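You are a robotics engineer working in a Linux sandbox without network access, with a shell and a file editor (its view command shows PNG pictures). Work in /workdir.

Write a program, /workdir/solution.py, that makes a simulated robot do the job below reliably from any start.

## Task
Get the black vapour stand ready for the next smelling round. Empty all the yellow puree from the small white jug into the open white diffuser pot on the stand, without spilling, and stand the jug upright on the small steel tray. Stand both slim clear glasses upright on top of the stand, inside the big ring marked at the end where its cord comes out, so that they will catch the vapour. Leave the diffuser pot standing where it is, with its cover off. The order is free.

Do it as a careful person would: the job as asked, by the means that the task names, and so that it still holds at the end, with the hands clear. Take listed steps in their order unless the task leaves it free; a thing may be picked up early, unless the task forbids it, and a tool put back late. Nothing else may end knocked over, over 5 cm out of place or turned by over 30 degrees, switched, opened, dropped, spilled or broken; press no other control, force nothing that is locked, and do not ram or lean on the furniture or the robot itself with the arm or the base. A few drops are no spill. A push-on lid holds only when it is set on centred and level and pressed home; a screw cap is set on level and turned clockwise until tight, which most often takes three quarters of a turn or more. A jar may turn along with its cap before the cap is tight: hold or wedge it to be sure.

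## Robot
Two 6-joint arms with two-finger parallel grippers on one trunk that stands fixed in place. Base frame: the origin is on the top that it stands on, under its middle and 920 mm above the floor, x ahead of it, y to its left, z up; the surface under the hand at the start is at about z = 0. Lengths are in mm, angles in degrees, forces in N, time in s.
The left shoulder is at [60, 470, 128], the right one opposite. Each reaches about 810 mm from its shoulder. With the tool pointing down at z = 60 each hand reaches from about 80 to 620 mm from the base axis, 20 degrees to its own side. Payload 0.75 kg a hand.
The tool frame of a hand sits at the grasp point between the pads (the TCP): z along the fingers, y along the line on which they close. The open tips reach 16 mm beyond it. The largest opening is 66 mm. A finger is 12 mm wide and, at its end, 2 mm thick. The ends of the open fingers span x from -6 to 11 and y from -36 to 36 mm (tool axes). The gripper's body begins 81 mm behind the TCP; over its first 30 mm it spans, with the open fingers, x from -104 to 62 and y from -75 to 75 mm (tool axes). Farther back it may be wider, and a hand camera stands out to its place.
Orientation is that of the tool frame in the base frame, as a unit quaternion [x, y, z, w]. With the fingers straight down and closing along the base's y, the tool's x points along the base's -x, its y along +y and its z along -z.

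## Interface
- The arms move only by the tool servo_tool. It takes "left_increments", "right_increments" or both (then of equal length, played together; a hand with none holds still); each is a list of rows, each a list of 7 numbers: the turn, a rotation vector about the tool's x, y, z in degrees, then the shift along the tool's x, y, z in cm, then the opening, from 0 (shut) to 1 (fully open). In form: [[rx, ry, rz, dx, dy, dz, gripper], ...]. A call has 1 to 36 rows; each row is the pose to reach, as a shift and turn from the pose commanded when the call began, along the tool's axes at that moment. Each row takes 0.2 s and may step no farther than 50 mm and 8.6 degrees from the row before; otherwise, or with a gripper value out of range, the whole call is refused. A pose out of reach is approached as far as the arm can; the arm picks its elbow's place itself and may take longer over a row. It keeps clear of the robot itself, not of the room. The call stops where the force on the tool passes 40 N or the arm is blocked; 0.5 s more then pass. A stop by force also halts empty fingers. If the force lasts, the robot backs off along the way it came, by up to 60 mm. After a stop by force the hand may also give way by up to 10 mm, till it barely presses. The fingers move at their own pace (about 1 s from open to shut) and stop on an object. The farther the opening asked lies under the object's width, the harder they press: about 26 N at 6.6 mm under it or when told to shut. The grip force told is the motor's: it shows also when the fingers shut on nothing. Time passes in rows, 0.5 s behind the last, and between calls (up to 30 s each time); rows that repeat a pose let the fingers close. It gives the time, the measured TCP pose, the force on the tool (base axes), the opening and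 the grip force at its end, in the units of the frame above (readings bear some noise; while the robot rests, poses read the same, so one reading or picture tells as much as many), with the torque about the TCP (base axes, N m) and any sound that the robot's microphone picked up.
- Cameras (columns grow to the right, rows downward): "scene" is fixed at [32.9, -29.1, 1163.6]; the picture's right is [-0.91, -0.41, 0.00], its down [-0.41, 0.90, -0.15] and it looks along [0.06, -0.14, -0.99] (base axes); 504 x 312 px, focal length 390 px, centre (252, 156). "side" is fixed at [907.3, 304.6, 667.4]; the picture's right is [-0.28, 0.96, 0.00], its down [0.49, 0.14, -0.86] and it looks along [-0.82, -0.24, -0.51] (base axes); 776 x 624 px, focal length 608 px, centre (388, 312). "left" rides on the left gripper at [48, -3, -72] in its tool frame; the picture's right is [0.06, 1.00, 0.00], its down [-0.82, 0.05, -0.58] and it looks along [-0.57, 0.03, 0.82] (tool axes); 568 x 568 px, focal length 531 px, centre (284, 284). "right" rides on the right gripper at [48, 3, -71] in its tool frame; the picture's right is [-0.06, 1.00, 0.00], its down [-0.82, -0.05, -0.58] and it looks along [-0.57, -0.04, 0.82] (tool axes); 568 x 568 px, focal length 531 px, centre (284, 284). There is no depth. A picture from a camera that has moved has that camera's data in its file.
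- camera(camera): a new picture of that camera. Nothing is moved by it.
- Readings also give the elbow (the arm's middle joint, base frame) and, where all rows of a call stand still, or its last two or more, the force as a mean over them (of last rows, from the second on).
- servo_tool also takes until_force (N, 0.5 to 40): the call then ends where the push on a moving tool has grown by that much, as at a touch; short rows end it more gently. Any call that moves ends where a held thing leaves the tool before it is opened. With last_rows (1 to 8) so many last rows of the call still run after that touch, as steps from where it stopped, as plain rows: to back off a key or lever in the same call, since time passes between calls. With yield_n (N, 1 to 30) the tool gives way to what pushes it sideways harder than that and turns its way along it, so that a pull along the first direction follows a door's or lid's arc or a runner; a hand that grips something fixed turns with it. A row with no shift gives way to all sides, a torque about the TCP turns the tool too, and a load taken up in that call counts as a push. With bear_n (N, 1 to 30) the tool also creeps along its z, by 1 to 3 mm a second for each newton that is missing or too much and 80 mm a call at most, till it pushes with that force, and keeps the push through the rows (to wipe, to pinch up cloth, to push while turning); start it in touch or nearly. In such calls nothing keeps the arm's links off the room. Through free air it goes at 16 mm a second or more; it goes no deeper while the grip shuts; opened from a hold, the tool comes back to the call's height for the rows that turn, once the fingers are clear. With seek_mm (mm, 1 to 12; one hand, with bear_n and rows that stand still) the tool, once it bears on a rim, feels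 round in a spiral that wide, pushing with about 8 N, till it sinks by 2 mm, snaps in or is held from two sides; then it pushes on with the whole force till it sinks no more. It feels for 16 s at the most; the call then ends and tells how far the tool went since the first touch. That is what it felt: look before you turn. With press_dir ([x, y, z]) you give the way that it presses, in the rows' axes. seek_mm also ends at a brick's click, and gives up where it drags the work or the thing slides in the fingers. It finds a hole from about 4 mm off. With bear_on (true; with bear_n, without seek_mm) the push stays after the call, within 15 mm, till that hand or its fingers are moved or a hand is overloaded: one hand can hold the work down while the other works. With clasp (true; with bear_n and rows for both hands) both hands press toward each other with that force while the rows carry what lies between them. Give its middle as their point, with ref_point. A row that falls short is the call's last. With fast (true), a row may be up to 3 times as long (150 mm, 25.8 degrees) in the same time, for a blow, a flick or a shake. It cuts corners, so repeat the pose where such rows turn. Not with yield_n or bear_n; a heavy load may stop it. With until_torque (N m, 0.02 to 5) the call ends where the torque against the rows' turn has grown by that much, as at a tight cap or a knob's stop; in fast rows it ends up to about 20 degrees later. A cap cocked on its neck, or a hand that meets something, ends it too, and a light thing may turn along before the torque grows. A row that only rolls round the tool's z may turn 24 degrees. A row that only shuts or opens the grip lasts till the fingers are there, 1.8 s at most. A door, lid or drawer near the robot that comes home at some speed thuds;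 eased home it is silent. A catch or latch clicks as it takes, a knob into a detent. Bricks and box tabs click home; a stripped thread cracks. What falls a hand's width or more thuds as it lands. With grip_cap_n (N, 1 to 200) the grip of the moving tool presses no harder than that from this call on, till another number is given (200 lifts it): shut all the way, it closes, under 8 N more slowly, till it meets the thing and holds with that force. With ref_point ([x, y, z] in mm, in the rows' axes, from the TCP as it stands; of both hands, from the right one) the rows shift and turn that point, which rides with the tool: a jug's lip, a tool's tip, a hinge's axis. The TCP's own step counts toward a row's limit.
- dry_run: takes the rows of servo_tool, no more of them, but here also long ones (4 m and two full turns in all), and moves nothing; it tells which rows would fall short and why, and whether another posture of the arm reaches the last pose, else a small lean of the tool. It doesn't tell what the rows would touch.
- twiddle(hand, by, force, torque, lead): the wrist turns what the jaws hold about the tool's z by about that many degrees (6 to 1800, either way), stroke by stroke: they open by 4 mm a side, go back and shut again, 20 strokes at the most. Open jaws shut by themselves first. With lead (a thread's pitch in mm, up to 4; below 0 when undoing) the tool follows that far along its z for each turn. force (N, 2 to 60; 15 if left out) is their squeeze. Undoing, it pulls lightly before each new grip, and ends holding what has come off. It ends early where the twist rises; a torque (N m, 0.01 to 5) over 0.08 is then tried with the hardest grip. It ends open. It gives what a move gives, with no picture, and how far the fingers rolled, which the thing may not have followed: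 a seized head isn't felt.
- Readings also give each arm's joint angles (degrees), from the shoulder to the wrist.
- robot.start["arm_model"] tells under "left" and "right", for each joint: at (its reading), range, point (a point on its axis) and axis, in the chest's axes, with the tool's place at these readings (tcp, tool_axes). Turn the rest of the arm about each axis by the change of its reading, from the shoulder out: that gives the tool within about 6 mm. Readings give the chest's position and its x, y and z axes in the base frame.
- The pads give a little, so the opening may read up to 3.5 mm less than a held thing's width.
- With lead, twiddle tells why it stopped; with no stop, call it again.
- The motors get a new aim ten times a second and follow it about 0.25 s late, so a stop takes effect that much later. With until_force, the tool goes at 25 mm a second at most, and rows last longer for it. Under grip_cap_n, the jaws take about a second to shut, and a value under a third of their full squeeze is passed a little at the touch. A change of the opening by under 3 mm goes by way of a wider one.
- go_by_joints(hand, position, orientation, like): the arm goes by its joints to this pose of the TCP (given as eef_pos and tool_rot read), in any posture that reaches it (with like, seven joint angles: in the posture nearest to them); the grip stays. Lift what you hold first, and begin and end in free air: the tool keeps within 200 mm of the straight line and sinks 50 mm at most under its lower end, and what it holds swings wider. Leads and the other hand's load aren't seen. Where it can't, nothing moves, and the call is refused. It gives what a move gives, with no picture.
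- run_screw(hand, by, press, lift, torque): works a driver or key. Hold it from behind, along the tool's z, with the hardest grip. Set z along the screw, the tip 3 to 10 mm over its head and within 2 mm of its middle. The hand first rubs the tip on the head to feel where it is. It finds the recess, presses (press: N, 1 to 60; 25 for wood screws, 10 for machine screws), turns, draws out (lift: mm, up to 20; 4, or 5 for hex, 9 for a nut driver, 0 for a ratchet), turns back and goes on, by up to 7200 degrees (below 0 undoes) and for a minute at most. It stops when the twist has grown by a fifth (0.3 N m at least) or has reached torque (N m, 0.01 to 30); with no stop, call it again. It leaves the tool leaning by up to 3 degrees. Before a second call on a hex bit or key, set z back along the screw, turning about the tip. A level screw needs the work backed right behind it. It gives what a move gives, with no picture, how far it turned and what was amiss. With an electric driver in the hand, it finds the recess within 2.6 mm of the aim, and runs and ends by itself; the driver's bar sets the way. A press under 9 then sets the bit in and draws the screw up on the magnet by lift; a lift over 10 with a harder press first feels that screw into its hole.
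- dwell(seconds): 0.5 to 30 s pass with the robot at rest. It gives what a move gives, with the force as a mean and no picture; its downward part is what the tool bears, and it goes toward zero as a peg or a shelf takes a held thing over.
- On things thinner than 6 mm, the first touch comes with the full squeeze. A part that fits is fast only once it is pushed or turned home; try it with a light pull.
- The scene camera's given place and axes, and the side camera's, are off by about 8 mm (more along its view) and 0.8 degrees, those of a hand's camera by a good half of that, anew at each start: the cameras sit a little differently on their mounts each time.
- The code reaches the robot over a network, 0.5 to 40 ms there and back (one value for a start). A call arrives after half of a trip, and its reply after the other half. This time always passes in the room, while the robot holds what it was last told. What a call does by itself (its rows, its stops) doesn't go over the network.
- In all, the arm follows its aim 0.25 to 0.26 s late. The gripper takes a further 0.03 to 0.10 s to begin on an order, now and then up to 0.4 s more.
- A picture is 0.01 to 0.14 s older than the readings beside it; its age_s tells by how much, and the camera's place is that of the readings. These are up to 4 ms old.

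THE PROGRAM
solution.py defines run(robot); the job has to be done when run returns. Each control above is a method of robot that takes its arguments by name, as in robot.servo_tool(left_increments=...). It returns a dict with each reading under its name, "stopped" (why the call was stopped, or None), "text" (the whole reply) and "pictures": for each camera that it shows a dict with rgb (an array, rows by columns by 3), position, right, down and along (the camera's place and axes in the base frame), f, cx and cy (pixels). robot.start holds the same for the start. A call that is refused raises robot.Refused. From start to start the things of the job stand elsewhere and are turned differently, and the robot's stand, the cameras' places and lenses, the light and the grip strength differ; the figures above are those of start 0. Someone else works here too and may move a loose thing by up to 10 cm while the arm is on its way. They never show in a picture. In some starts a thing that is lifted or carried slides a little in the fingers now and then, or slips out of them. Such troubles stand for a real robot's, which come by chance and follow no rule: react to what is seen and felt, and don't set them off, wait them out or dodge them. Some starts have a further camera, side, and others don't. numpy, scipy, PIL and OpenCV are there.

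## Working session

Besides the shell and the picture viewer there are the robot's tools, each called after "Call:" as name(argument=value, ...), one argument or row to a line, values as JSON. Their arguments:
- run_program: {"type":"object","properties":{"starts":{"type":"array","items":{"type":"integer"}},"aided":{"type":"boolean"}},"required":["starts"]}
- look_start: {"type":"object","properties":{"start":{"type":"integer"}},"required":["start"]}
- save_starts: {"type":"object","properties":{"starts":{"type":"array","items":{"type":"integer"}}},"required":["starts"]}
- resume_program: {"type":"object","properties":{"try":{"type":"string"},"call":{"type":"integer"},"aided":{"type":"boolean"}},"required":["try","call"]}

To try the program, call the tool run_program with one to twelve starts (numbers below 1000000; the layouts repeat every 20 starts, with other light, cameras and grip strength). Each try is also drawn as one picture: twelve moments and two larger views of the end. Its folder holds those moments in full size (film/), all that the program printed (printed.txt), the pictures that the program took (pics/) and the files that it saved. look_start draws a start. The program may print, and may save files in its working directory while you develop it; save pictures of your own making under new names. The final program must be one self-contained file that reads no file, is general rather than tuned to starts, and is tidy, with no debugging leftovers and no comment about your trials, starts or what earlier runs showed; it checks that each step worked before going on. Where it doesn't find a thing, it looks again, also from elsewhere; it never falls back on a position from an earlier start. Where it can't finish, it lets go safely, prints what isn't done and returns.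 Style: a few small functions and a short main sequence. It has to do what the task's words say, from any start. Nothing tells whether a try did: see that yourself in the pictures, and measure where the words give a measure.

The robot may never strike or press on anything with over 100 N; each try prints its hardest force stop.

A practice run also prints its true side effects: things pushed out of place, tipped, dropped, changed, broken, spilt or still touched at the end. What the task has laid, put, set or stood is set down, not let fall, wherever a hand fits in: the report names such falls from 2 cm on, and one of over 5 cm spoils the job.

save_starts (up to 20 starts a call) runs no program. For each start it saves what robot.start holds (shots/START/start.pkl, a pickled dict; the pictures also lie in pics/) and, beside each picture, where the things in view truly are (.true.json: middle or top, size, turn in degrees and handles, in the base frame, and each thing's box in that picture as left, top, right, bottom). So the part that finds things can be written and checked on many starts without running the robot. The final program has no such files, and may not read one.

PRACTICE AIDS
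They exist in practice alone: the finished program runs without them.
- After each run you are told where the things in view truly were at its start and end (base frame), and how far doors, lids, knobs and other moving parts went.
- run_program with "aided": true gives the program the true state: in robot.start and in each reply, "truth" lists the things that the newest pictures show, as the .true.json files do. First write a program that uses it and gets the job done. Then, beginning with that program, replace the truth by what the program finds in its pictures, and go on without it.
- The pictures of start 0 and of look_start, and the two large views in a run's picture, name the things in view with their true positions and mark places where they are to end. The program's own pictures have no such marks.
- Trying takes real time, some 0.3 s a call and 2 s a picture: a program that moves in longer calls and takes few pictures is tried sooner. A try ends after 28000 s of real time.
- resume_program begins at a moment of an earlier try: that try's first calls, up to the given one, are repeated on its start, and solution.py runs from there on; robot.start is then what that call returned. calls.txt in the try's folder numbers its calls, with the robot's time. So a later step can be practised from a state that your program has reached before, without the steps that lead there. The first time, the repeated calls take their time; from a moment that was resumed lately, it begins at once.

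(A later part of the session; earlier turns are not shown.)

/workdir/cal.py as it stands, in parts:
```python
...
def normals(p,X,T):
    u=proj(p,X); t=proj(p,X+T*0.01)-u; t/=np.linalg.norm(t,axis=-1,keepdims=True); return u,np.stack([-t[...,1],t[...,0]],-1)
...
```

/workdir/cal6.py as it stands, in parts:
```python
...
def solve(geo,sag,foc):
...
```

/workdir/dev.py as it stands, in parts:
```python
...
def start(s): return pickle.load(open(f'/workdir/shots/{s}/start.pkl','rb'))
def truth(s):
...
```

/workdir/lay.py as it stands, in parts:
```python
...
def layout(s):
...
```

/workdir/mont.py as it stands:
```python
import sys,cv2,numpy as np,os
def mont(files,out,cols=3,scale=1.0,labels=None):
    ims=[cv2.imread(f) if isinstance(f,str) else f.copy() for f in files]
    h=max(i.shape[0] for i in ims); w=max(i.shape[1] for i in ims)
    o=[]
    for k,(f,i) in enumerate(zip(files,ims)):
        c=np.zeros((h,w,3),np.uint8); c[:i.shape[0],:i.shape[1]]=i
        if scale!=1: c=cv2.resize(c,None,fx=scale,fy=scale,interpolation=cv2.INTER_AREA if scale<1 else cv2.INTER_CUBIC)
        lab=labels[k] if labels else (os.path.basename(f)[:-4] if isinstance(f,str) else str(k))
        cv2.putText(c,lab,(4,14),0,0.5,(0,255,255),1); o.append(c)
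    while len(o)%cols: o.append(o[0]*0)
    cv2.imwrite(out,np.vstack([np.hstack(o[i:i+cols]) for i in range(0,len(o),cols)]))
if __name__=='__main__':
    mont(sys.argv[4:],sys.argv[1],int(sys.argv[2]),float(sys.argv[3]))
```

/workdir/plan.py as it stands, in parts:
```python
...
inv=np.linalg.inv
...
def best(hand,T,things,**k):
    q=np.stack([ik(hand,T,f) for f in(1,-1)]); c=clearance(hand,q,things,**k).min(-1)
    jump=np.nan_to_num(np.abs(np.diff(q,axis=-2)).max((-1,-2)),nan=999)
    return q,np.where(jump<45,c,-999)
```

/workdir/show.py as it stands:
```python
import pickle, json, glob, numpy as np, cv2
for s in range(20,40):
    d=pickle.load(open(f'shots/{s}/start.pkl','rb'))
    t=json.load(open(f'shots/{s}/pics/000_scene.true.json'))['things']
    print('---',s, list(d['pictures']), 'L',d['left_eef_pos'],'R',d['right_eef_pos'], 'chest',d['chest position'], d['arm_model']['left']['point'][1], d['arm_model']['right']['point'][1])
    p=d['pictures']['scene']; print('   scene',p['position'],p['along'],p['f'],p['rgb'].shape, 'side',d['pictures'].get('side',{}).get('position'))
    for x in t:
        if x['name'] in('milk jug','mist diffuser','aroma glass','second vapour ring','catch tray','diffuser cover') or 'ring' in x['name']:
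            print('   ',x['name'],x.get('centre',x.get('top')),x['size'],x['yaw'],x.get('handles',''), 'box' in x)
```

View /workdir/v/a.png

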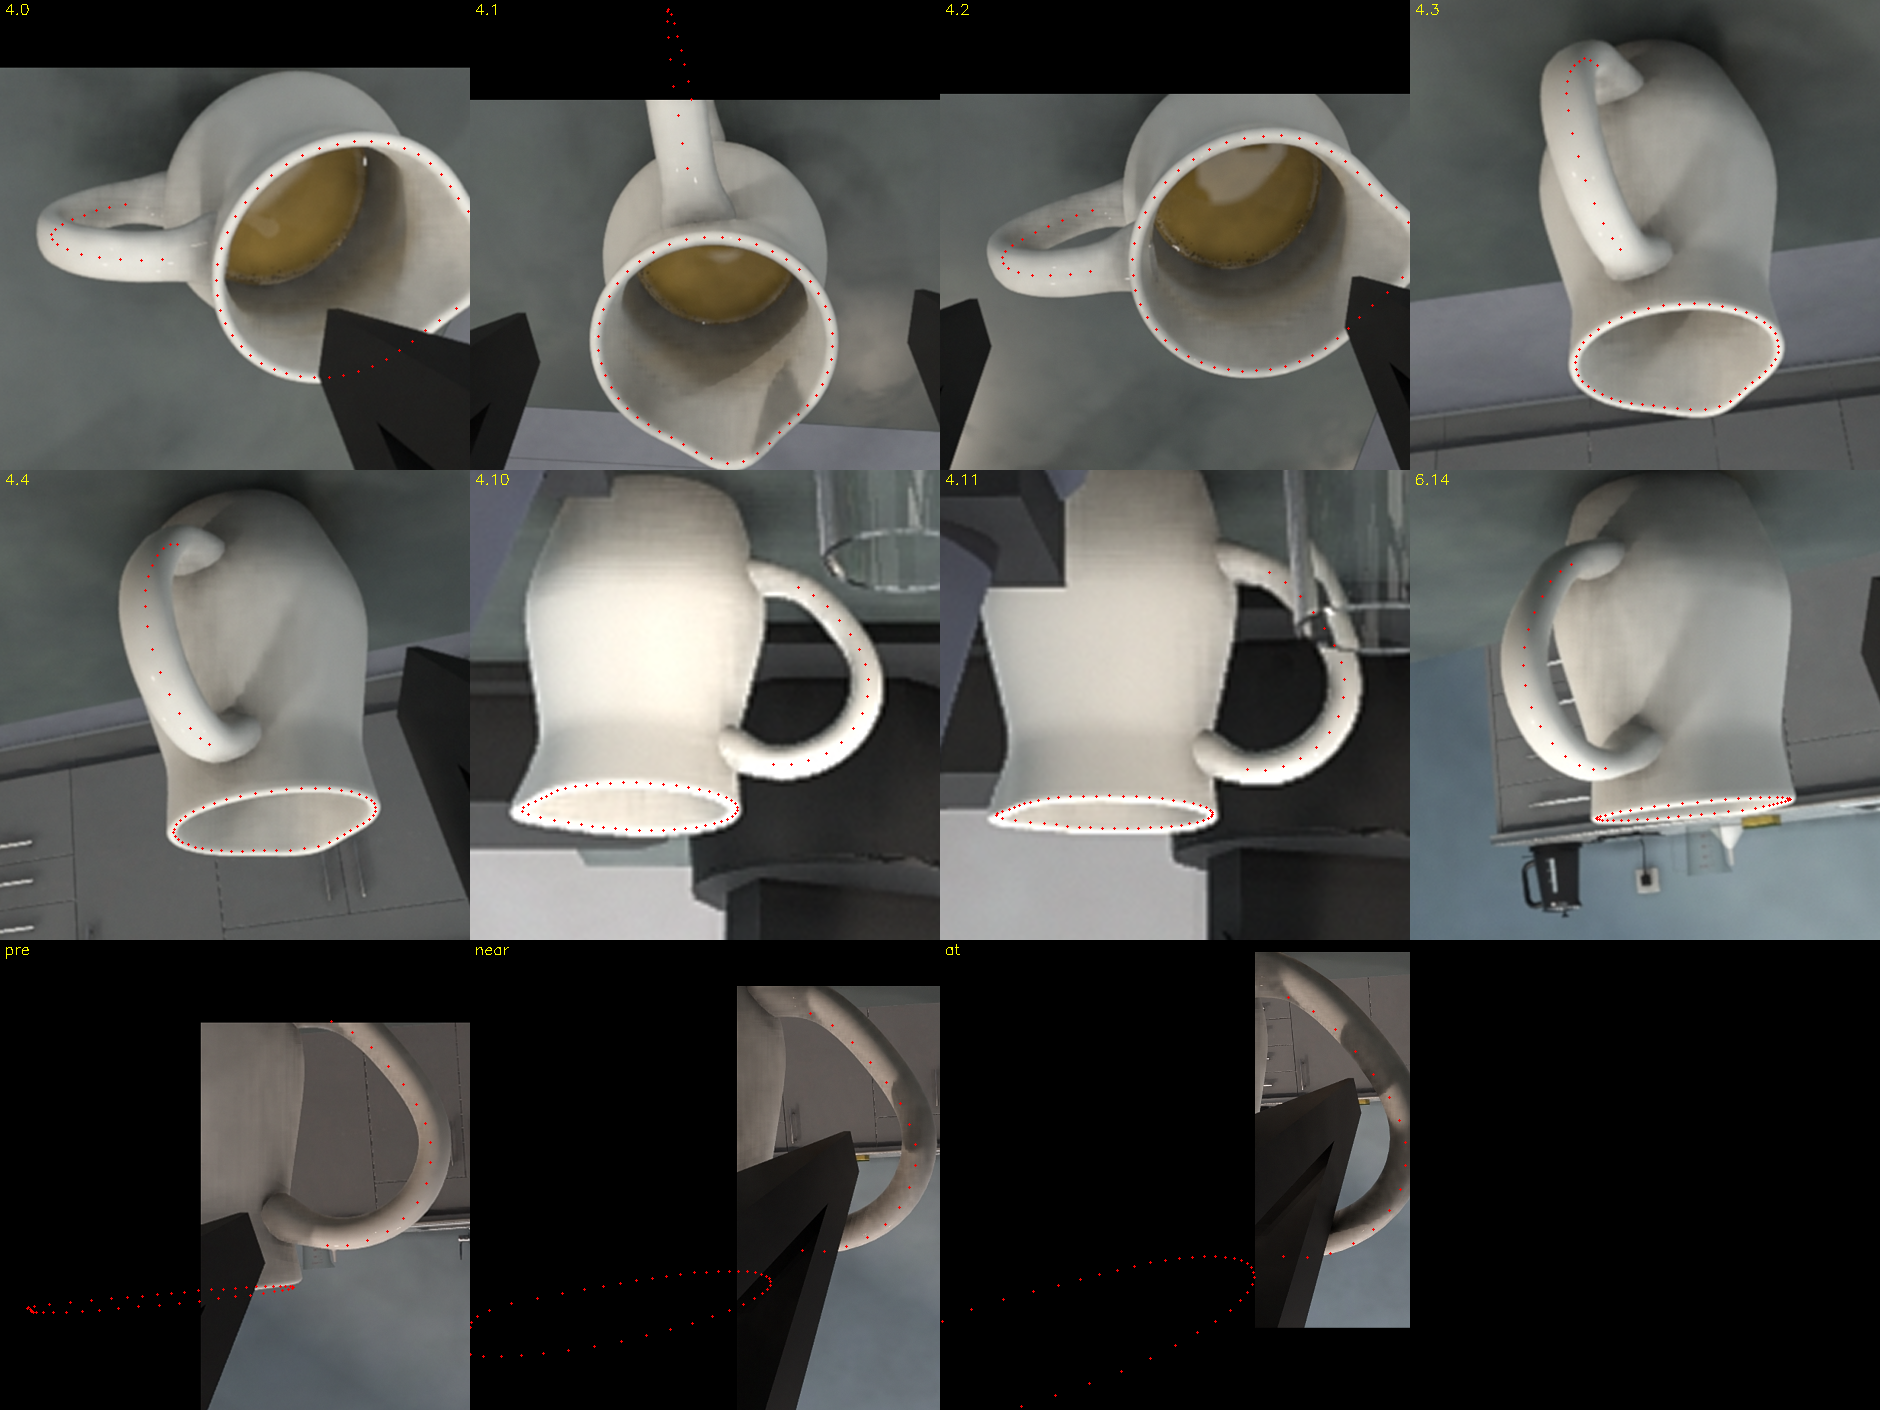

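```bash
mkdir -p /workdir/old && cd /workdir && mv cal.py cal2.py cal3.py cal4.py geo*.py kin.py show.py fing.py old/ && cp solution.py old/sol007.py && cat > p1_geometry.py <<'E'
"""Empty the jug into the diffuser pot, stand it on the tray, and stand both glasses in the ring at the cord's end.

Poses are 4 x 4 matrices in the base frame, in mm and degrees; a thing's frame has its origin under its middle.
"""
import cv2
import numpy as np
from numpy.linalg import inv, norm
from scipy.sparse.csgraph import dijkstra
from scipy.spatial.transform import Rotation


class Trouble(Exception):
    """A step did not go as it should."""


# ---------------------------------------------------------------- poses and kinematics

SHOULDER = {'right': np.array([60., -470, 128]), 'left': np.array([60., 470, 128])}
MIRROR = {'right': 1, 'left': -1}
UPPER_ARM, FOREARM, HAND = np.array([60., 0, 300]), 300., 199.8
LOWEST, HIGHEST = np.array([-175., -104, 19, -175, -105, -175]), np.array([175., 70, 178, 175, 126, 175])
PARKED = np.array([0., -19, 91, 0, 109, 0])


def shift(x=0., y=0., z=0.):
    x, y, z = np.broadcast_arrays(x, y, z)
    pose = np.tile(np.eye(4), x.shape + (1, 1))
    pose[..., :3, 3] = np.stack([x, y, z], -1)
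    return pose


def turn(axis, degrees):
    angle, (i, j) = np.radians(degrees), {'x': (1, 2), 'y': (2, 0), 'z': (0, 1)}[axis]
    pose = np.tile(np.eye(4), np.shape(angle) + (1, 1))
    pose[..., i, i] = pose[..., j, j] = np.cos(angle)
    pose[..., j, i], pose[..., i, j] = np.sin(angle), -np.sin(angle)
    return pose


def nudge(x):
    """The pose for a shift and a rotation vector."""
    pose = shift(*np.moveaxis(x[..., :3], -1, 0))
    pose[..., :3, :3] = Rotation.from_rotvec(x[..., 3:].reshape(-1, 3), True).as_matrix().reshape(x.shape[:-1] + (3, 3))
    return pose


def difference(a, b):
    """The nudge that leads from pose a to pose b, in the axes of a."""
    step = inv(a) @ b
    return np.concatenate([step[..., :3, 3], Rotation.from_matrix(step[..., :3, :3]).as_rotvec(True)], -1)


def line(a, b, mm=12.):
    step = difference(a, b)
    count = int(max(norm(step[:3]) / mm, norm(step[3:]) / 5)) + 1
    return a @ nudge(np.outer(np.arange(1, count + 1) / count, step))


def aim(azimuth, pitch):
    """The tool pointing toward azimuth and down by pitch, its fingers closing level."""
    return turn('z', azimuth) @ turn('y', 90. + pitch)


def apply(pose, points):
    return points @ np.swapaxes(pose[..., :3, :3], -1, -2) + pose[..., None, :3, 3]


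def apart(a, b):
    return norm(a[..., :3, 3] - b[..., :3, 3], axis=-1)


def grid(*axes):
    return np.stack(np.meshgrid(*axes, indexing='ij'), -1).reshape(-1, len(axes)).astype(float)


def around(pose, reach, step):
    """Points in a level disc about the pose."""
    steps = np.arange(-(reach // step), reach // step + 1) * step
    points = grid(steps, steps, [0])
    return points[norm(points, axis=1) <= reach] + pose[:3, 3]


def links(hand, q):
    """The poses of the forearm and the tool."""
    q = np.moveaxis(q, -1, 0)
    waist, twist, roll = (turn('z', MIRROR[hand] * q[k]) for k in (0, 3, 5))
    forearm = shift(*SHOULDER[hand]) @ waist @ turn('y', q[1]) @ shift(*UPPER_ARM) @ turn('y', q[2])
    return forearm, forearm @ shift(z=FOREARM) @ twist @ turn('y', q[4]) @ roll @ shift(z=HAND)


def forward(hand, q):
    return links(hand, q)[1]


def inverse(hand, tool, bend):
    """Joint angles for the tool pose, with the wrist bent to the side `bend`; nan where out of reach."""
    wrist = tool[..., :3, 3] - HAND * tool[..., :3, 2] - SHOULDER[hand]
    upper, far, kink = norm(UPPER_ARM), norm(wrist, axis=-1), np.arctan2(UPPER_ARM[0], UPPER_ARM[2])
    with np.errstate(invalid='ignore'):
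        elbow = np.arccos((far ** 2 - upper ** 2 - FOREARM ** 2) / (2 * upper * FOREARM)) + kink
        lean = np.arccos((far ** 2 + upper ** 2 - FOREARM ** 2) / (2 * upper * far))
    shoulder, waist = np.arccos(wrist[..., 2] / far) - lean - kink, np.arctan2(wrist[..., 1], wrist[..., 0])
    rest = turn('y', -np.degrees(shoulder + elbow)) @ turn('z', -np.degrees(waist)) @ tool
    twist = np.arctan2(bend * rest[..., 1, 2], bend * rest[..., 0, 2])
    roll = np.arctan2(bend * rest[..., 2, 1], -bend * rest[..., 2, 0])
    wrist_bend, mirror = bend * np.arccos(rest[..., 2, 2].clip(-1, 1)), MIRROR[hand]
    return np.degrees(np.stack([mirror * waist, shoulder, elbow, mirror * twist, wrist_bend, mirror * roll], -1))


E
cat > p2_room.py <<'E'
# ---------------------------------------------------------------- free space

PLATE, TRAY_FLOOR, POT_RIM, RING = 75., 4., 153., shift(107., 0., 75.)
CLUTTER = 125.  # nothing that stands on the table is taller

# Upright rounded boxes in a thing's frame: x, y, half length, half width, rounding, height.
SOLIDS = {
    'robot': [(0, 0, 0, 0, 52, 48), (0, 0, 0, 0, 36, 110)] + [solid for y in (-470, 470) for solid in (
        (60, y, 0, 0, 68, 150), (60, y, 0, 0, 108, 22), (-70, y, 55, 40, 0, 65))],
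    'stand': [(0, 0, 216, 110, 0, PLATE), (0, -112, 110, 0, 12, 45)] + [
        (x, y, 0, 0, 8, 88) for x in (-204, 12, 204) for y in (-99, 99)] + [
        (0, 1135, 2000, 1000, 0, CLUTTER), (-1330, 0, 1000, 2000, 0, CLUTTER), (1600, 0, 1000, 2000, 0, CLUTTER)],
    'pot': [(0, 0, 0, 0, 37, 78), (0, 0, 0, 0, 42, 9)],
    'tray': [(0, 0, 58, 53, 12, 14)],
    'jug': [(0, 0, 0, 0, 39, 100), (-55, 0, 15, 0, 7, 94)],
    'glass': [(0, 0, 0, 0, 20, 98)],
}
POLE = [((0, 0, 90), (-150, 0, 570), 19), ((-110, -40, 670), (-110, 40, 670), 75)]
# Balls that fill a carried thing: x, y, z, radius.
BALLS = {'jug': np.array([(0, 0, 37, 39), (0, 0, 72, 33), (28, 0, 88, 13), (-52, 0, 55, 28)], float),
         'glass': np.array([(0, 0, 20, 20), (0, 0, 48, 19), (0, 0, 80, 18)], float)}


def kind_of(name):
    return name.split()[-1]


def hand_balls(gap):
    balls = [(-80, 0, -108, 33), (-45, 0, -115, 20), (48, 0, -77, 16), (0, 0, -130, 36), (0, 0, -165, 38), (0, 0, -200, 38)]
    for side in (-1, 1):
        balls += [(3, side * (gap / 2 + 2), 9, 8), (2, side * (gap / 2 + 5), -10, 13)]
        for x in (-1, 1):
            balls += [(10 * x, side * (gap / 2 + 10), -33, 14), (14 * x, side * (gap / 2 + 13), -58, 17),
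                      (12 * x, side * 60, -92, 25), (12 * x, side * 20, -92, 25)]
    return np.array(balls, float)


def to_rod(points, a, b, radius):
    a, ab = np.asarray(a, float)[..., None, :], np.subtract(b, a)[..., None, :]
    along = (((points - a) * ab).sum(-1) / (ab * ab).sum(-1)).clip(0, 1)
    return norm(points - a - along[..., None] * ab, axis=-1) - radius


def to_things(points, things, rods=POLE):
    """The distance of points from the given things and rods."""
    distance = np.min([to_rod(points, *rod) for rod in rods], 0)
    for name, pose in things.items():
        x, y, z = np.moveaxis(apply(inv(pose), points), -1, 0)
        for x0, y0, length, width, rounding, height in SOLIDS[kind_of(name)]:
            dx, dy = np.abs(x - x0) - length, np.abs(y - y0) - width
            side = np.hypot(dx.clip(0), dy.clip(0)) + np.minimum(np.maximum(dx, dy), 0) - rounding
            outside = np.hypot(side.clip(0), (z - height).clip(0))
            distance = np.minimum(distance, outside + np.minimum(np.maximum(side, z - height), 0))
    return distance


def clearance(hand, q, things, rods, balls, floor=0.):
    """The least room, in mm, that the arm has in each posture; a joint's end counts as a wall."""
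    slack = 3 * (np.nan_to_num(np.minimum(q - LOWEST, HIGHEST - q).min(-1), nan=-99) - 3)
    usable = slack > 0
    forearm, tool = links(hand, q[usable])
    points = np.concatenate([apply(tool, balls[:, :3]), apply(forearm, np.outer(np.arange(5) * 60, (0, 0, 1)))], 1)
    room = np.minimum(to_things(points, things, rods), points[..., 2] - floor) - np.r_[balls[:, 3], [35] * 5]
    front, elbow = np.flatnonzero(balls[:, 2] > -150), forearm[:, :3, 3]
    own = np.minimum(to_rod(points[:, front], SHOULDER[hand], elbow, 27),
                     to_rod(points[:, front], elbow, elbow + 230 * forearm[:, :3, 2], 17)) - balls[front, 3]
    slack[usable] = np.minimum(slack[usable], np.minimum(room.min(1), own.min(1)))
    return slack


def between(a, b, degrees):
    count = int(np.abs(b - a).max() / degrees) + 1
    return a + np.outer(np.arange(1, count + 1) / count, b - a)


def route(hand, start, goal, room, margin, random):
    """Postures that lead from start to goal with room all the way, from a lazily checked road map."""
    ends, mix = np.array([start, goal]), random.random((600, 1))
    near_ends = room(ends) - 2

    def free(q):
        return room(q) > np.minimum(margin, (near_ends + np.abs(q[:, None] - ends).max(2)).min(1))

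    if free(between(start, goal, 2)).all():
        return ends
    tools = forward(hand, ends)
    level = turn('z', random.normal(0, 50, 600)) @ tools[random.integers(2, size=600)]
    level[:, :3, 3] = tools[0, :3, 3] + mix * (tools[1] - tools[0])[:3, 3] + random.normal((0, 0, 80), 110, (600, 3))
    nodes = random.permutation(np.vstack([inverse(hand, level, 1), inverse(hand, level, -1),
                                          start + mix * (goal - start) + random.normal(0, 25, (600, 6))]))
    nodes = np.vstack([ends, nodes[free(nodes)][:160]])
    cost, checked = norm((nodes[:, None] - nodes) * (2, 2, 2, 1, 1, .6), axis=2) ** 1.3, set()
    for _ in range(500):
        before, path = dijkstra(cost, indices=1, return_predecessors=True)[1], [0]
        while path[-1] > 1 or path == [0]:
            path.append(before[path[-1]])
        if path[-1] < 0:
            break
        for a, b in set(zip(path, path[1:])) - checked:
            if free(between(nodes[a], nodes[b], 2)).all():
                checked.add((a, b))
            else:
                cost[a, b] = cost[b, a] = 0
        if checked.issuperset(zip(path, path[1:])):
            return nodes[path]
    raise Trouble(f'no free way for the {hand} arm')


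E
cat > p3_vision.py <<'E'
# ---------------------------------------------------------------- finding things in pictures

def circle(radius, z, x=0., y=0.):
    angles = np.linspace(-np.pi, np.pi, 49)
    return np.stack([x + radius * np.cos(angles), y + radius * np.sin(angles), z + 0 * angles], -1)


def sides(length, width, z, corner=0):
    """The straight sides of a rectangle with cut corners."""
    halves = [(length, corner - width, z), (length, width - corner, z)], [(length - corner, width, z), (corner - length, width, z)]
    return [np.multiply(side, (s, s, 1)) for side in halves for s in (1, -1)]


def stroke(sort, width, weight, corners, parts=1, facing=False):
    """A curve that shows on a thing, as points followed by a second point a little way on from each.

    It is a 'bright', 'dark' or either ('line') line of that width, an 'edge', a 'step' from dark to light,
    or a patch of a tint. A facing curve turns to the camera, as the outline of a round thing does.
    """
    at = np.linspace(0, len(corners) - 1, (len(corners) - 1) * parts + 1)
    points = np.stack([np.interp(at, np.arange(len(corners)), c) for c in np.transpose(corners)], -1)
    middles, along = (points[1:] + points[:-1]) / 2, np.diff(points, axis=0)
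    return sort, width, weight, facing, np.float32([middles, middles + along / norm(along, axis=1, keepdims=True)])


JUG_RIM = np.interp(np.abs(np.linspace(-180, 180, 49)), (0, 10, 20, 30, 45, 90, 180), (37, 35.2, 32, 29.6, 28.8, 29, 30.1))
HANDLE = np.array([(-39.3, 0, 88.5), (-50, 0, 89.7), (-60.7, 0, 86), (-68.4, 0, 78.3), (-71.5, 0, 68), (-69.7, 0, 58.4),
                   (-63.8, 0, 48.4), (-56.2, 0, 39), (-46.2, 0, 32.6)])
ACROSS_HANDLE = np.cross(np.gradient(HANDLE, axis=0), (0, 1, 0)) / norm(np.gradient(HANDLE, axis=0), axis=1, keepdims=True)
RINGS = [(107, 0, 98.75), (107, 0, 86.1), (-104.15, -4.3, 98.75), (-104.15, -4.3, 86.1),
         (90.7, -30.9, 43.65), (90.7, -30.9, 16.3), (-79.3, -28.3, 43.65), (-79.3, -28.3, 16.3)]
CORD = [(235, 54, 20), (260, 73, 8), (280, 100, 3), (300, 126, 3), (320, 144, 3), (350, 155, 3)]
FINGER = [(12.2, 36.4, 5), (9.1, 34.5, 16)], [(7.7, 32.9, 17), (0, 32.9, 17)], [(-1.4, 33, 16), (-10.2, 34.7, -15)]
LOOKS = {
    'pot': [stroke('bright', 3.2, 1, circle(34.2, 77.2)), stroke('yellow', 0, .3, circle(10, 55)[::8])],
    'jug': [stroke('bright', 3, 1, circle(JUG_RIM, 100)), stroke('bright', 11, .6, HANDLE[:5], 2),
            stroke('white', 0, .2, circle(27, 70)[::4])],
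    'handle': [stroke('edge', 1, 1, HANDLE + side * ACROSS_HANDLE, 3) for side in (-4.3, 4.3)],
    'glass': [stroke('line', 1.3, 1, circle(16.3, 98))] + [
        stroke('line', 1.3, .3, [(0, side * 16.5, 95), (0, side * 19.5, 20)], 10, True) for side in (-1, 1)],
    'tray': [stroke('edge', 2, .25, side, 6) for side in sides(62, 57, 4, 10)] + [
        stroke('line', 2, .25, side, 6) for side in sides(69, 64, 14, 14)] + [stroke('white', 0, .4, circle(45, 4)[::4])],
    'stand': [stroke('bright', 1, r / 200, circle(r * 1.002, PLATE, x, y)) for x, y, r in RINGS] + [
        stroke('edge', 2, .2, side, 10) for side in sides(215.5, 109, PLATE)] + [stroke('dark', 6, .5, CORD, 2)],
    'fingers': [stroke('step', .5, 1, np.multiply(edge, (1, side, 1))[::side], 8) for side in (-1, 1) for edge in FINGER],
}
FAINT = {'pot': .15, 'jug': .12, 'handle': .1, 'glass': .06, 'tray': .15, 'stand': .08, 'fingers': .3}  # contrast that counts half
STEP = {'pot': 5, 'jug': 6, 'glass': 3, 'tray': 9, 'stand': 8}  # of the search, in mm
YAWS = {'pot': [0], 'jug': range(0, 360, 15), 'glass': [0], 'tray': range(0, 180, 10), 'stand': range(0, 360, 4)}


def contrast(sort, before, here, after):
    if sort in ('step', 'edge'):
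        return (after - before).clip(0) if sort == 'step' else np.abs(after - before)
    bright, dark = (here - np.maximum(before, after)).clip(0), (np.minimum(before, after) - here).clip(0)
    return bright * (sort != 'dark') + dark * (sort != 'bright')


class View:
    """One picture, with the pose of its camera."""

    def __init__(self, picture, camera, motors=None):
        self.camera, self.motors, self.rgb = camera, motors, picture['rgb']
        self.pose = self.told = np.vstack([np.transpose([picture[k] for k in ('right', 'down', 'along', 'position')]), (0, 0, 0, 1)])
        self.f, self.centre = picture['f'], np.float32([picture['cx'] - .5, picture['cy'] - .5])
        rgb = np.float32(self.rgb)
        self.light, self.maps = np.log(rgb.mean(2) + 12), {}
        self.tints = {'yellow': (4 * (rgb[..., :2].min(2) - rgb[..., 2]) / (rgb.mean(2) + 20) - .4).clip(0, 1),
                      'white': (2 * (self.light - np.median(self.light))).clip(0, 1)}

    def corrected(self, errors):
        """The camera's true pose, given six joint offsets and six errors of its mount."""
        pose = self.told @ nudge(errors[..., 6:])
        if self.motors is None:
            return pose
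        return forward(self.camera, self.motors + errors[..., :6]) @ inv(forward(self.camera, self.motors)) @ pose

    def pixels(self, relative, points):
        points = apply(np.float32(relative), points)
        return self.f * points[..., :2] / np.maximum(points[..., 2:], 1) + self.centre

    def trace(self, relative, facing, points):
        """Where a stroke's points lie in the picture, and the angles of its normals."""
        if facing:
            eye = -np.einsum('...ji,...j->...i', relative[..., :3, :3], relative[..., :3, 3])
            relative = relative @ turn('z', np.degrees(np.arctan2(eye[..., 1], eye[..., 0])))
        at, ahead = self.pixels(relative, points[0]), self.pixels(relative, points[1])
        return at, np.arctan2(ahead[..., 0] - at[..., 0], at[..., 1] - ahead[..., 1])

    def scale(self, relative, points):
        return self.f / max(60., np.median(apply(relative, points[0, :1])[..., 2]))

    def blurred(self, width):
        """The spacing of samples across a line that many pixels wide, and the picture blurred to suit."""
        half = 1.5 ** max(1, round(np.log(.75 * width + .7) / np.log(1.5)))
        if half not in self.maps:
            self.maps[half] = cv2.GaussianBlur(self.light, (0, 0), .35 * half)
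        return half, self.maps[half]

    def evidence(self, sort, width, faint, slack):
        """For each direction of the normal, a map of how well that sort of curve shows within `slack` pixels."""
        half, here = self.blurred(width)
        key = sort, half, faint, slack
        if key not in self.maps:
            if sort in self.tints:
                maps = self.tints[sort][None].copy()
            else:
                taps = [cv2.warpAffine(here, np.float32([[1, 0, half * np.cos(a)], [0, 1, half * np.sin(a)]]), here.shape[::-1],
                                       borderMode=cv2.BORDER_REPLICATE) for a in np.arange(16) * np.pi / 8]
                maps = np.stack([contrast(sort, taps[k], here, taps[k - 8]) for k in range(16 if sort == 'step' else 8)])
                maps -= np.maximum(np.roll(maps, 4, 0), np.roll(maps, -4, 0))
                disc = cv2.getStructuringElement(cv2.MORPH_ELLIPSE, (2 * slack + 1,) * 2)
                maps = np.stack([cv2.dilate(m / (np.abs(m) + faint), disc) for m in maps])
            maps[:, [0, -1]] = maps[:, :, [0, -1]] = 0
            self.maps[key] = np.int8(127 * maps)
        return self.maps[key]

    def score(self, kind, poses, tolerance):
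        """How well the thing shows in each pose: about 0 for chance, 1 at best."""
        relative, total = inv(self.pose) @ poses, 0
        for sort, width, weight, facing, points in LOOKS[kind]:
            scale = self.scale(relative[::50], points)
            maps = self.evidence(sort, width * scale, FAINT[kind], round(tolerance * scale))
            at, normal = self.trace(relative, facing, points[:, ::3] if tolerance > 3 and points.shape[1] > 40 else points)
            u, v = ((at[..., k] + .5).clip(0, maps.shape[2 - k] - 1).astype(int) for k in (0, 1))
            total = total + weight * maps[np.rint(normal * 8 / np.pi).astype(int) % len(maps), v, u].mean(-1)
        return total / 127 / sum(look[2] for look in LOOKS[kind])

    def match(self, kind, relative, reach):
        """For each stroke, the lines in the picture on which its points should lie, and their weights."""
        steps = np.arange(-reach, reach + .1, .25)
        for sort, width, _, facing, points in LOOKS[kind]:
            if sort not in self.tints:
                half, picture = self.blurred(width * self.scale(relative, points))
                at, angle = self.trace(relative, facing, points)
                normal = np.stack([np.cos(angle), np.sin(angle)], -1)
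                taps = [cv2.remap(picture, np.float32(at[:, None] + normal[:, None] * (steps + d)[:, None]), None,
                                  cv2.INTER_LINEAR, borderValue=np.nan) for d in (-half, 0, half)]
                profile = np.nan_to_num(contrast(sort, *taps))
                peak = (profile * (1 - .5 * (steps / reach) ** 2)).argmax(1)
                top = profile[np.arange(len(at)), peak]
                crest = (profile - .6 * top[:, None]).clip(0) * (np.abs(steps - steps[peak, None]) <= half) + 1e-9
                offset = crest @ steps / crest.sum(1)
                weight = (top / (top + FAINT[kind])) ** 2 * (np.abs(offset) < reach - .3)
                yield facing, points, normal, (at * normal).sum(1) + offset, weight


def fit(sights, relatives, spread, reaches, seen_at=None, start=0.):
    """The parameters, of about the given spread, that lay things onto their pictures.

    Sights are pairs of a view and a kind; relatives gives the things' poses in those cameras for rows of parameters.
    """
    x, probe = start / np.maximum(spread, 1e-9), .05 * np.vstack([0 * spread, np.eye(len(spread))])
    for reach in reaches:
        poses, seen_at = seen_at or [pose[0] for pose in relatives(x[None] * spread)], None
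        matches = [list(view.match(kind, pose, reach)) for (view, kind), pose in zip(sights, poses)]
        sureness = np.hstack([m[4] for found in matches for m in found])
        for _ in range(4):
            errors = np.hstack([(view.trace(pose, facing, points)[0] * normal).sum(-1) - target
                                for (view, _), pose, found in zip(sights, relatives((x + probe) * spread), matches)
                                for facing, points, normal, target, _ in found])
            typical = max(reach / 4, np.median(np.abs(errors[0])[sureness >= min(.1, sureness.max())]))
            slope, weights = (errors[1:] - errors[0]) / .05, sureness / (1 + (errors[0] / typical) ** 2)
            x -= np.linalg.solve((slope * weights) @ slope.T + np.eye(len(x)), (slope * weights) @ errors[0] + x)
    return x * spread


def scores(views, kind, poses, tolerance=0.):
    chunks = np.array_split(poses, len(poses) // 5000 + 1)
    return np.mean([np.concatenate([view.score(kind, chunk, tolerance) for chunk in chunks]) for view in views], 0)


def refine(views, kind, pose, reach, rise=0., swing=0.):
    """The score and pose of the best match within that many mm sideways and upward, and degrees about the vertical."""
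    steps = [np.linspace(-r, r, 2 * min(int(np.ceil(r / 1.5)), n) + 1) for r, n in ((reach, 8), (reach, 8), (rise, 8), (swing, 4))]
    poses = pose @ nudge(grid(*steps[:3], [0], [0], steps[3]))
    pose = poses[scores(views, kind, poses, max(1., reach / 10)).argmax()]
    spread = np.array([5., 5, min(rise, 10), 0, 0, min(swing, 5)])
    pixels = max(2., 1.5 * max(v.scale(inv(v.pose) @ pose, LOOKS[kind][0][4]) for v in views))
    pose = pose @ nudge(fit([(v, kind) for v in views], lambda x: [inv(v.pose) @ pose @ nudge(x) for v in views],
                            spread, (1.5 * pixels, pixels)))
    return scores(views, kind, pose[None])[0], pose


def search(views, kind, spots, count=4, rise=0.):
    """The best few (score, pose) of a thing that stands at one of the spots."""
    step, yaws = STEP[kind], np.array(YAWS[kind], float)
    rough = np.array([scores(views, kind, shift(*spots.T) @ turn('z', yaw), .6 * step) for yaw in yaws])
    promise, found = rough.max(0), []
    for _ in range(count):
        k = promise.argmax()
        promise[norm(spots - spots[k], axis=1) < 4 * step] = -1
        found.append(refine(views, kind, shift(*spots[k]) @ turn('z', yaws[rough[:, k].argmax()]), step, rise, np.ptp(yaws[:2])))
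    return sorted(found, key=lambda match: -match[0])


def calibrate(views, pot, stand):
    """The poses of pot and stand, and each camera's errors, from pictures that show the two and the fingers."""
    cameras = sorted({view.camera for view in views})
    hand_spread, fixed_spread = [2, 2, 2, 4, 4, 4, 3, 3, 6, .3, .3, .3], [0] * 6 + [6, 6, 12, .6, .6, .6]
    spread = np.concatenate([[20, 20, 20, 20, 3]] + [hand_spread if c in SHOULDER else fixed_spread for c in cameras])
    sights, seen_at = [], []

    def unpack(x):
        things = {'pot': pot @ shift(x[..., 0], x[..., 1]), 'stand': stand @ shift(x[..., 2], x[..., 3]) @ turn('z', x[..., 4])}
        return things, dict(zip(cameras, np.split(x[..., 5:], len(cameras), -1)))

    def relatives(x):
        things, errors = unpack(x)
        return [inv(view.told @ nudge(errors[view.camera][..., 6:])) @ forward(view.camera, view.motors) if kind == 'fingers'
                else inv(view.corrected(errors[view.camera])) @ things[kind] for view, kind in sights]

    def note(view, kind, least, score, pose):
        if score > least:
            sights.append((view, kind))
            seen_at.append(inv(view.pose) @ pose)

    for view in views:
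        heights = (0,) if view.motors is None else (-30, -15, 0, 15, 30)
        spots = np.vstack([around(shift(z=z) @ pot, 100, STEP['pot']) for z in heights])
        note(view, 'pot', .3, *search([view], 'pot', spots, 3, max(heights) / 3)[0])
        if view.motors is not None:
            note(view, 'fingers', .4, *refine([view], 'fingers', forward(view.camera, view.motors), 12, 14))
    x = fit(sights, relatives, spread, (6, 4), seen_at)
    (things, errors), seen_at = unpack(x), relatives(x)
    for view in views:
        view.pose = view.corrected(errors[view.camera])
        note(view, 'stand', .1, *refine([view], 'stand', things['stand'], 20, 0, 3))
    things, errors = unpack(fit(sights, relatives, spread, (8, 6, 4, 2), seen_at, x))
    for view in views:
        view.pose = view.corrected(errors[view.camera])
    return things, errors


E
cat > t8.py <<'E'
exec(''.join(open(f).read() for f in('p1_geometry.py','p2_room.py','p3_vision.py')))
import pickle,time,sys
from dev import start
from lay import layout
np.set_printoptions(precision=2,suppress=True,linewidth=200)
def mk(p,c,r=None): return View(p,c,None if r is None else np.delete(r[c+'_joint angles'],2))
if __name__=='__main__':
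  for s in(0,1,10):
    L=pickle.load(open(f'runs/005_start{s}/log.pkl','rb')); o=layout(s)
    for sel in([0,3,6,9,12],[1,4,7,10,13],[2,5,8,11]):
        views=[mk(start(s)['pictures'][c],c) for c in('scene','side')]
        for h in('left','right'):
            E=[e for e in L if e[1]==h]; views+=[mk(E[i][5]['pictures'][h],h,E[i][4]) for i in sel if i<len(E)]
        t0=time.time()
        pot=search(views[:1],'pot',around(shift(z=75.),650,5))[0][1]; stand=search(views[:1],'stand',around(pot@shift(z=-75.),215,8))[0][1]; t1=time.time()
        things,err=calibrate(views,pot,stand)
        print(s,'pot',things['pot'][:2,3]-o['pot'][:2,3],'stand',(inv(o['stand'])@things['stand'])[:2,3],np.degrees((inv(o['stand'])@things['stand'])[1,0]).round(2),err['right'],'%.1f %.1f'%(t1-t0,time.time()-t1))
        print('   ',np.array([scores([v],'stand',things['stand'][None])[0] for v in views]),np.array([scores([v],'pot',things['pot'][None])[0] for v in views]))
E
OMP_NUM_THREADS=1 python3 t8.py
```

```text
0 pot [-0.29 -1.15] stand [ 1.44 -0.3 ] -0.08 [-0.44  0.16 -0.14  0.09  1.16  3.45  1.81 -3.09 -0.28 -0.41 -0.07 -0.05] 5.3 25.2
    [0.39 0.49 0.43 0.5  0.44 0.37 0.43 0.28 0.38 0.33 0.36 0.43] [0.65 0.55 0.38 0.44 0.52 0.45 0.29 0.7  0.73 0.67 0.47 0.53]
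0 pot [-0.86 -1.52] stand [ 1.69 -0.96] -0.07 [-0.4   0.04 -0.01  0.14  1.09  3.23  2.15 -3.14 -0.27 -0.31 -0.21  0.19] 5.1 19.8
    [0.38 0.49 0.41 0.41 0.38 0.39 0.49 0.33 0.39 0.42 0.29 0.33] [0.64 0.55 0.41 0.45 0.58 0.   0.21 0.38 0.66 0.72 0.72 0.69]
0 pot [ 0.62 -1.64] stand [1.86 0.43] -0.05 [-0.49  0.48 -0.66  0.07  1.55  3.14  2.14 -3.43 -0.41 -0.48 -0.29  0.1 ] 5.1 15.8
    [0.38 0.5  0.47 0.3  0.36 0.37 0.36 0.4  0.45 0.42] [0.64 0.55 0.37 0.26 0.   0.49 0.61 0.61 0.49 0.58]
1 pot [-2.34  2.7 ] stand [-2.43 -2.68] 0.17 [-0.86 -0.28  0.13  2.71  0.52 -0.97  3.81 -2.21 10.02 -0.01  0.45  0.1 ] 4.9 18.5
    [0.31 0.37 0.34 0.37 0.28 0.33 0.32 0.31 0.48 0.42 0.41 0.41] [0.58 0.71 0.43 0.   0.   0.63 0.   0.67 0.65 0.65 0.5  0.66]
1 pot [-2.97  2.14] stand [-1.85 -3.46] 0.3 [-0.76 -0.41  0.27  2.66  0.46 -1.08  3.74 -2.39 10.08  0.04  0.39  0.16] 4.8 18.9
    [0.31 0.37 0.36 0.55 0.41 0.37 0.33 0.26 0.3  0.46 0.38 0.28] [0.57 0.71 0.45 0.33 0.51 0.69 0.   0.75 0.7  0.76 0.73 0.76]
1 pot [-1.6   0.78] stand [-0.75 -2.25] 0.25 [-1.11 -0.47  0.29  2.68  0.52 -1.43  3.55 -2.86 10.59 -0.05  0.51  0.27] 4.8 14.8
    [0.3  0.37 0.41 0.35 0.43 0.37 0.48 0.35 0.28 0.5 ] [0.58 0.71 0.   0.   0.66 0.65 0.62 0.65 0.56 0.77]
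10 pot [4.56 2.56] stand [-2.39  3.49] 0.44 [-2.23 -0.35  0.45  6.5  -1.03  0.16  2.47 -4.71  3.35 -0.58 -0.42  0.28] 5.0 21.9
    [0.33 0.54 0.44 0.46 0.34 0.35 0.4  0.16 0.42 0.26 0.33 0.35] [0.58 0.78 0.61 0.45 0.31 0.32 0.7  0.53 0.77 0.7  0.65 0.76]
10 pot [6.48 3.31] stand [-3.41  5.23] 0.45 [-2.44  0.01  0.16  6.64 -1.12 -0.11  2.75 -4.89  2.99 -0.56 -0.5   0.35] 5.9 23.2
    [0.33 0.54 0.46 0.42 0.46 0.4  0.41 0.2  0.35 0.37 0.34 0.23] [0.6  0.76 0.14 0.67 0.57 0.74 0.61 0.43 0.66 0.73 0.66 0.36]
10 pot [4.81 4.02] stand [-3.84  3.13] 0.63 [-2.14 -0.25  0.35  6.56 -1.23  0.18  2.98 -4.74  3.66 -0.41 -0.52  0.09] 6.5 18.7
    [0.33 0.54 0.35 0.33 0.36 0.32 0.36 0.41 0.33 0.39] [0.6  0.76 0.   0.72 0.71 0.   0.69 0.64 0.63 0.62]
```

```bash
cd /workdir && cat > t9.py <<'E'
from t8 import *
from dev import truth
import collections
acc=collections.defaultdict(list)
for s in range(20):
    o=layout(s)
    for n,l in truth(s).items():
        for t in l:
            if 'size' in t and 'centre' in t and t['size'][2]>20 and n not in('milk jug','mist diffuser','aroma glass'):
                p=apply(inv(o['stand']),np.array([t['centre']]))[0]; r=max(t['size'][:2])/2
                if p[1]-r<300 and -700<p[0]<900: acc[n].append([p[0],p[1],r,t['foot_top_z'][1]])
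    for n in('jug','tray','glass1','glass2','pot'): acc[n].append([*(inv(o['stand'])@o[n])[:2,3],0,0])
for n,a in acc.items(): a=np.array(a); print(n,len(a),a.min(0),a.max(0))
E
python3 t9.py
```

```text
diffuser cover 18 [-200.  184.   42.  104.] [-200.  184.   42.  104.]
black tasting cup 10 [-376.  289.   45.  100.] [-376.  289.   45.  100.]
water test tube 32 [-601.  293.    8.  104.] [-202.  295.    8.  104.]
jug 20 [ 234.78 -306.81    0.      0.  ] [ 429.39 -145.7     0.      0.  ]
tray 20 [303. -87.   0.   0.] [463. -24.   0.   0.]
glass1 20 [  22. -298.    0.    0.] [ 168. -147.    0.    0.]
glass2 20 [ -96. -299.    0.    0.] [ 100. -154.    0.    0.]
pot 20 [ 27. -52.   0.   0.] [167.  60.   0.   0.]
pear juice test tube 18 [-628.  292.    8.  104.] [-257.  296.    8.  104.]
black photo camera 14 [698.  -21.   77.5 112. ] [698.  -21.   77.5 112. ]
black vapour stand 9 [  0.   0. 215.  87.] [  0.   0. 215.  87.]
```

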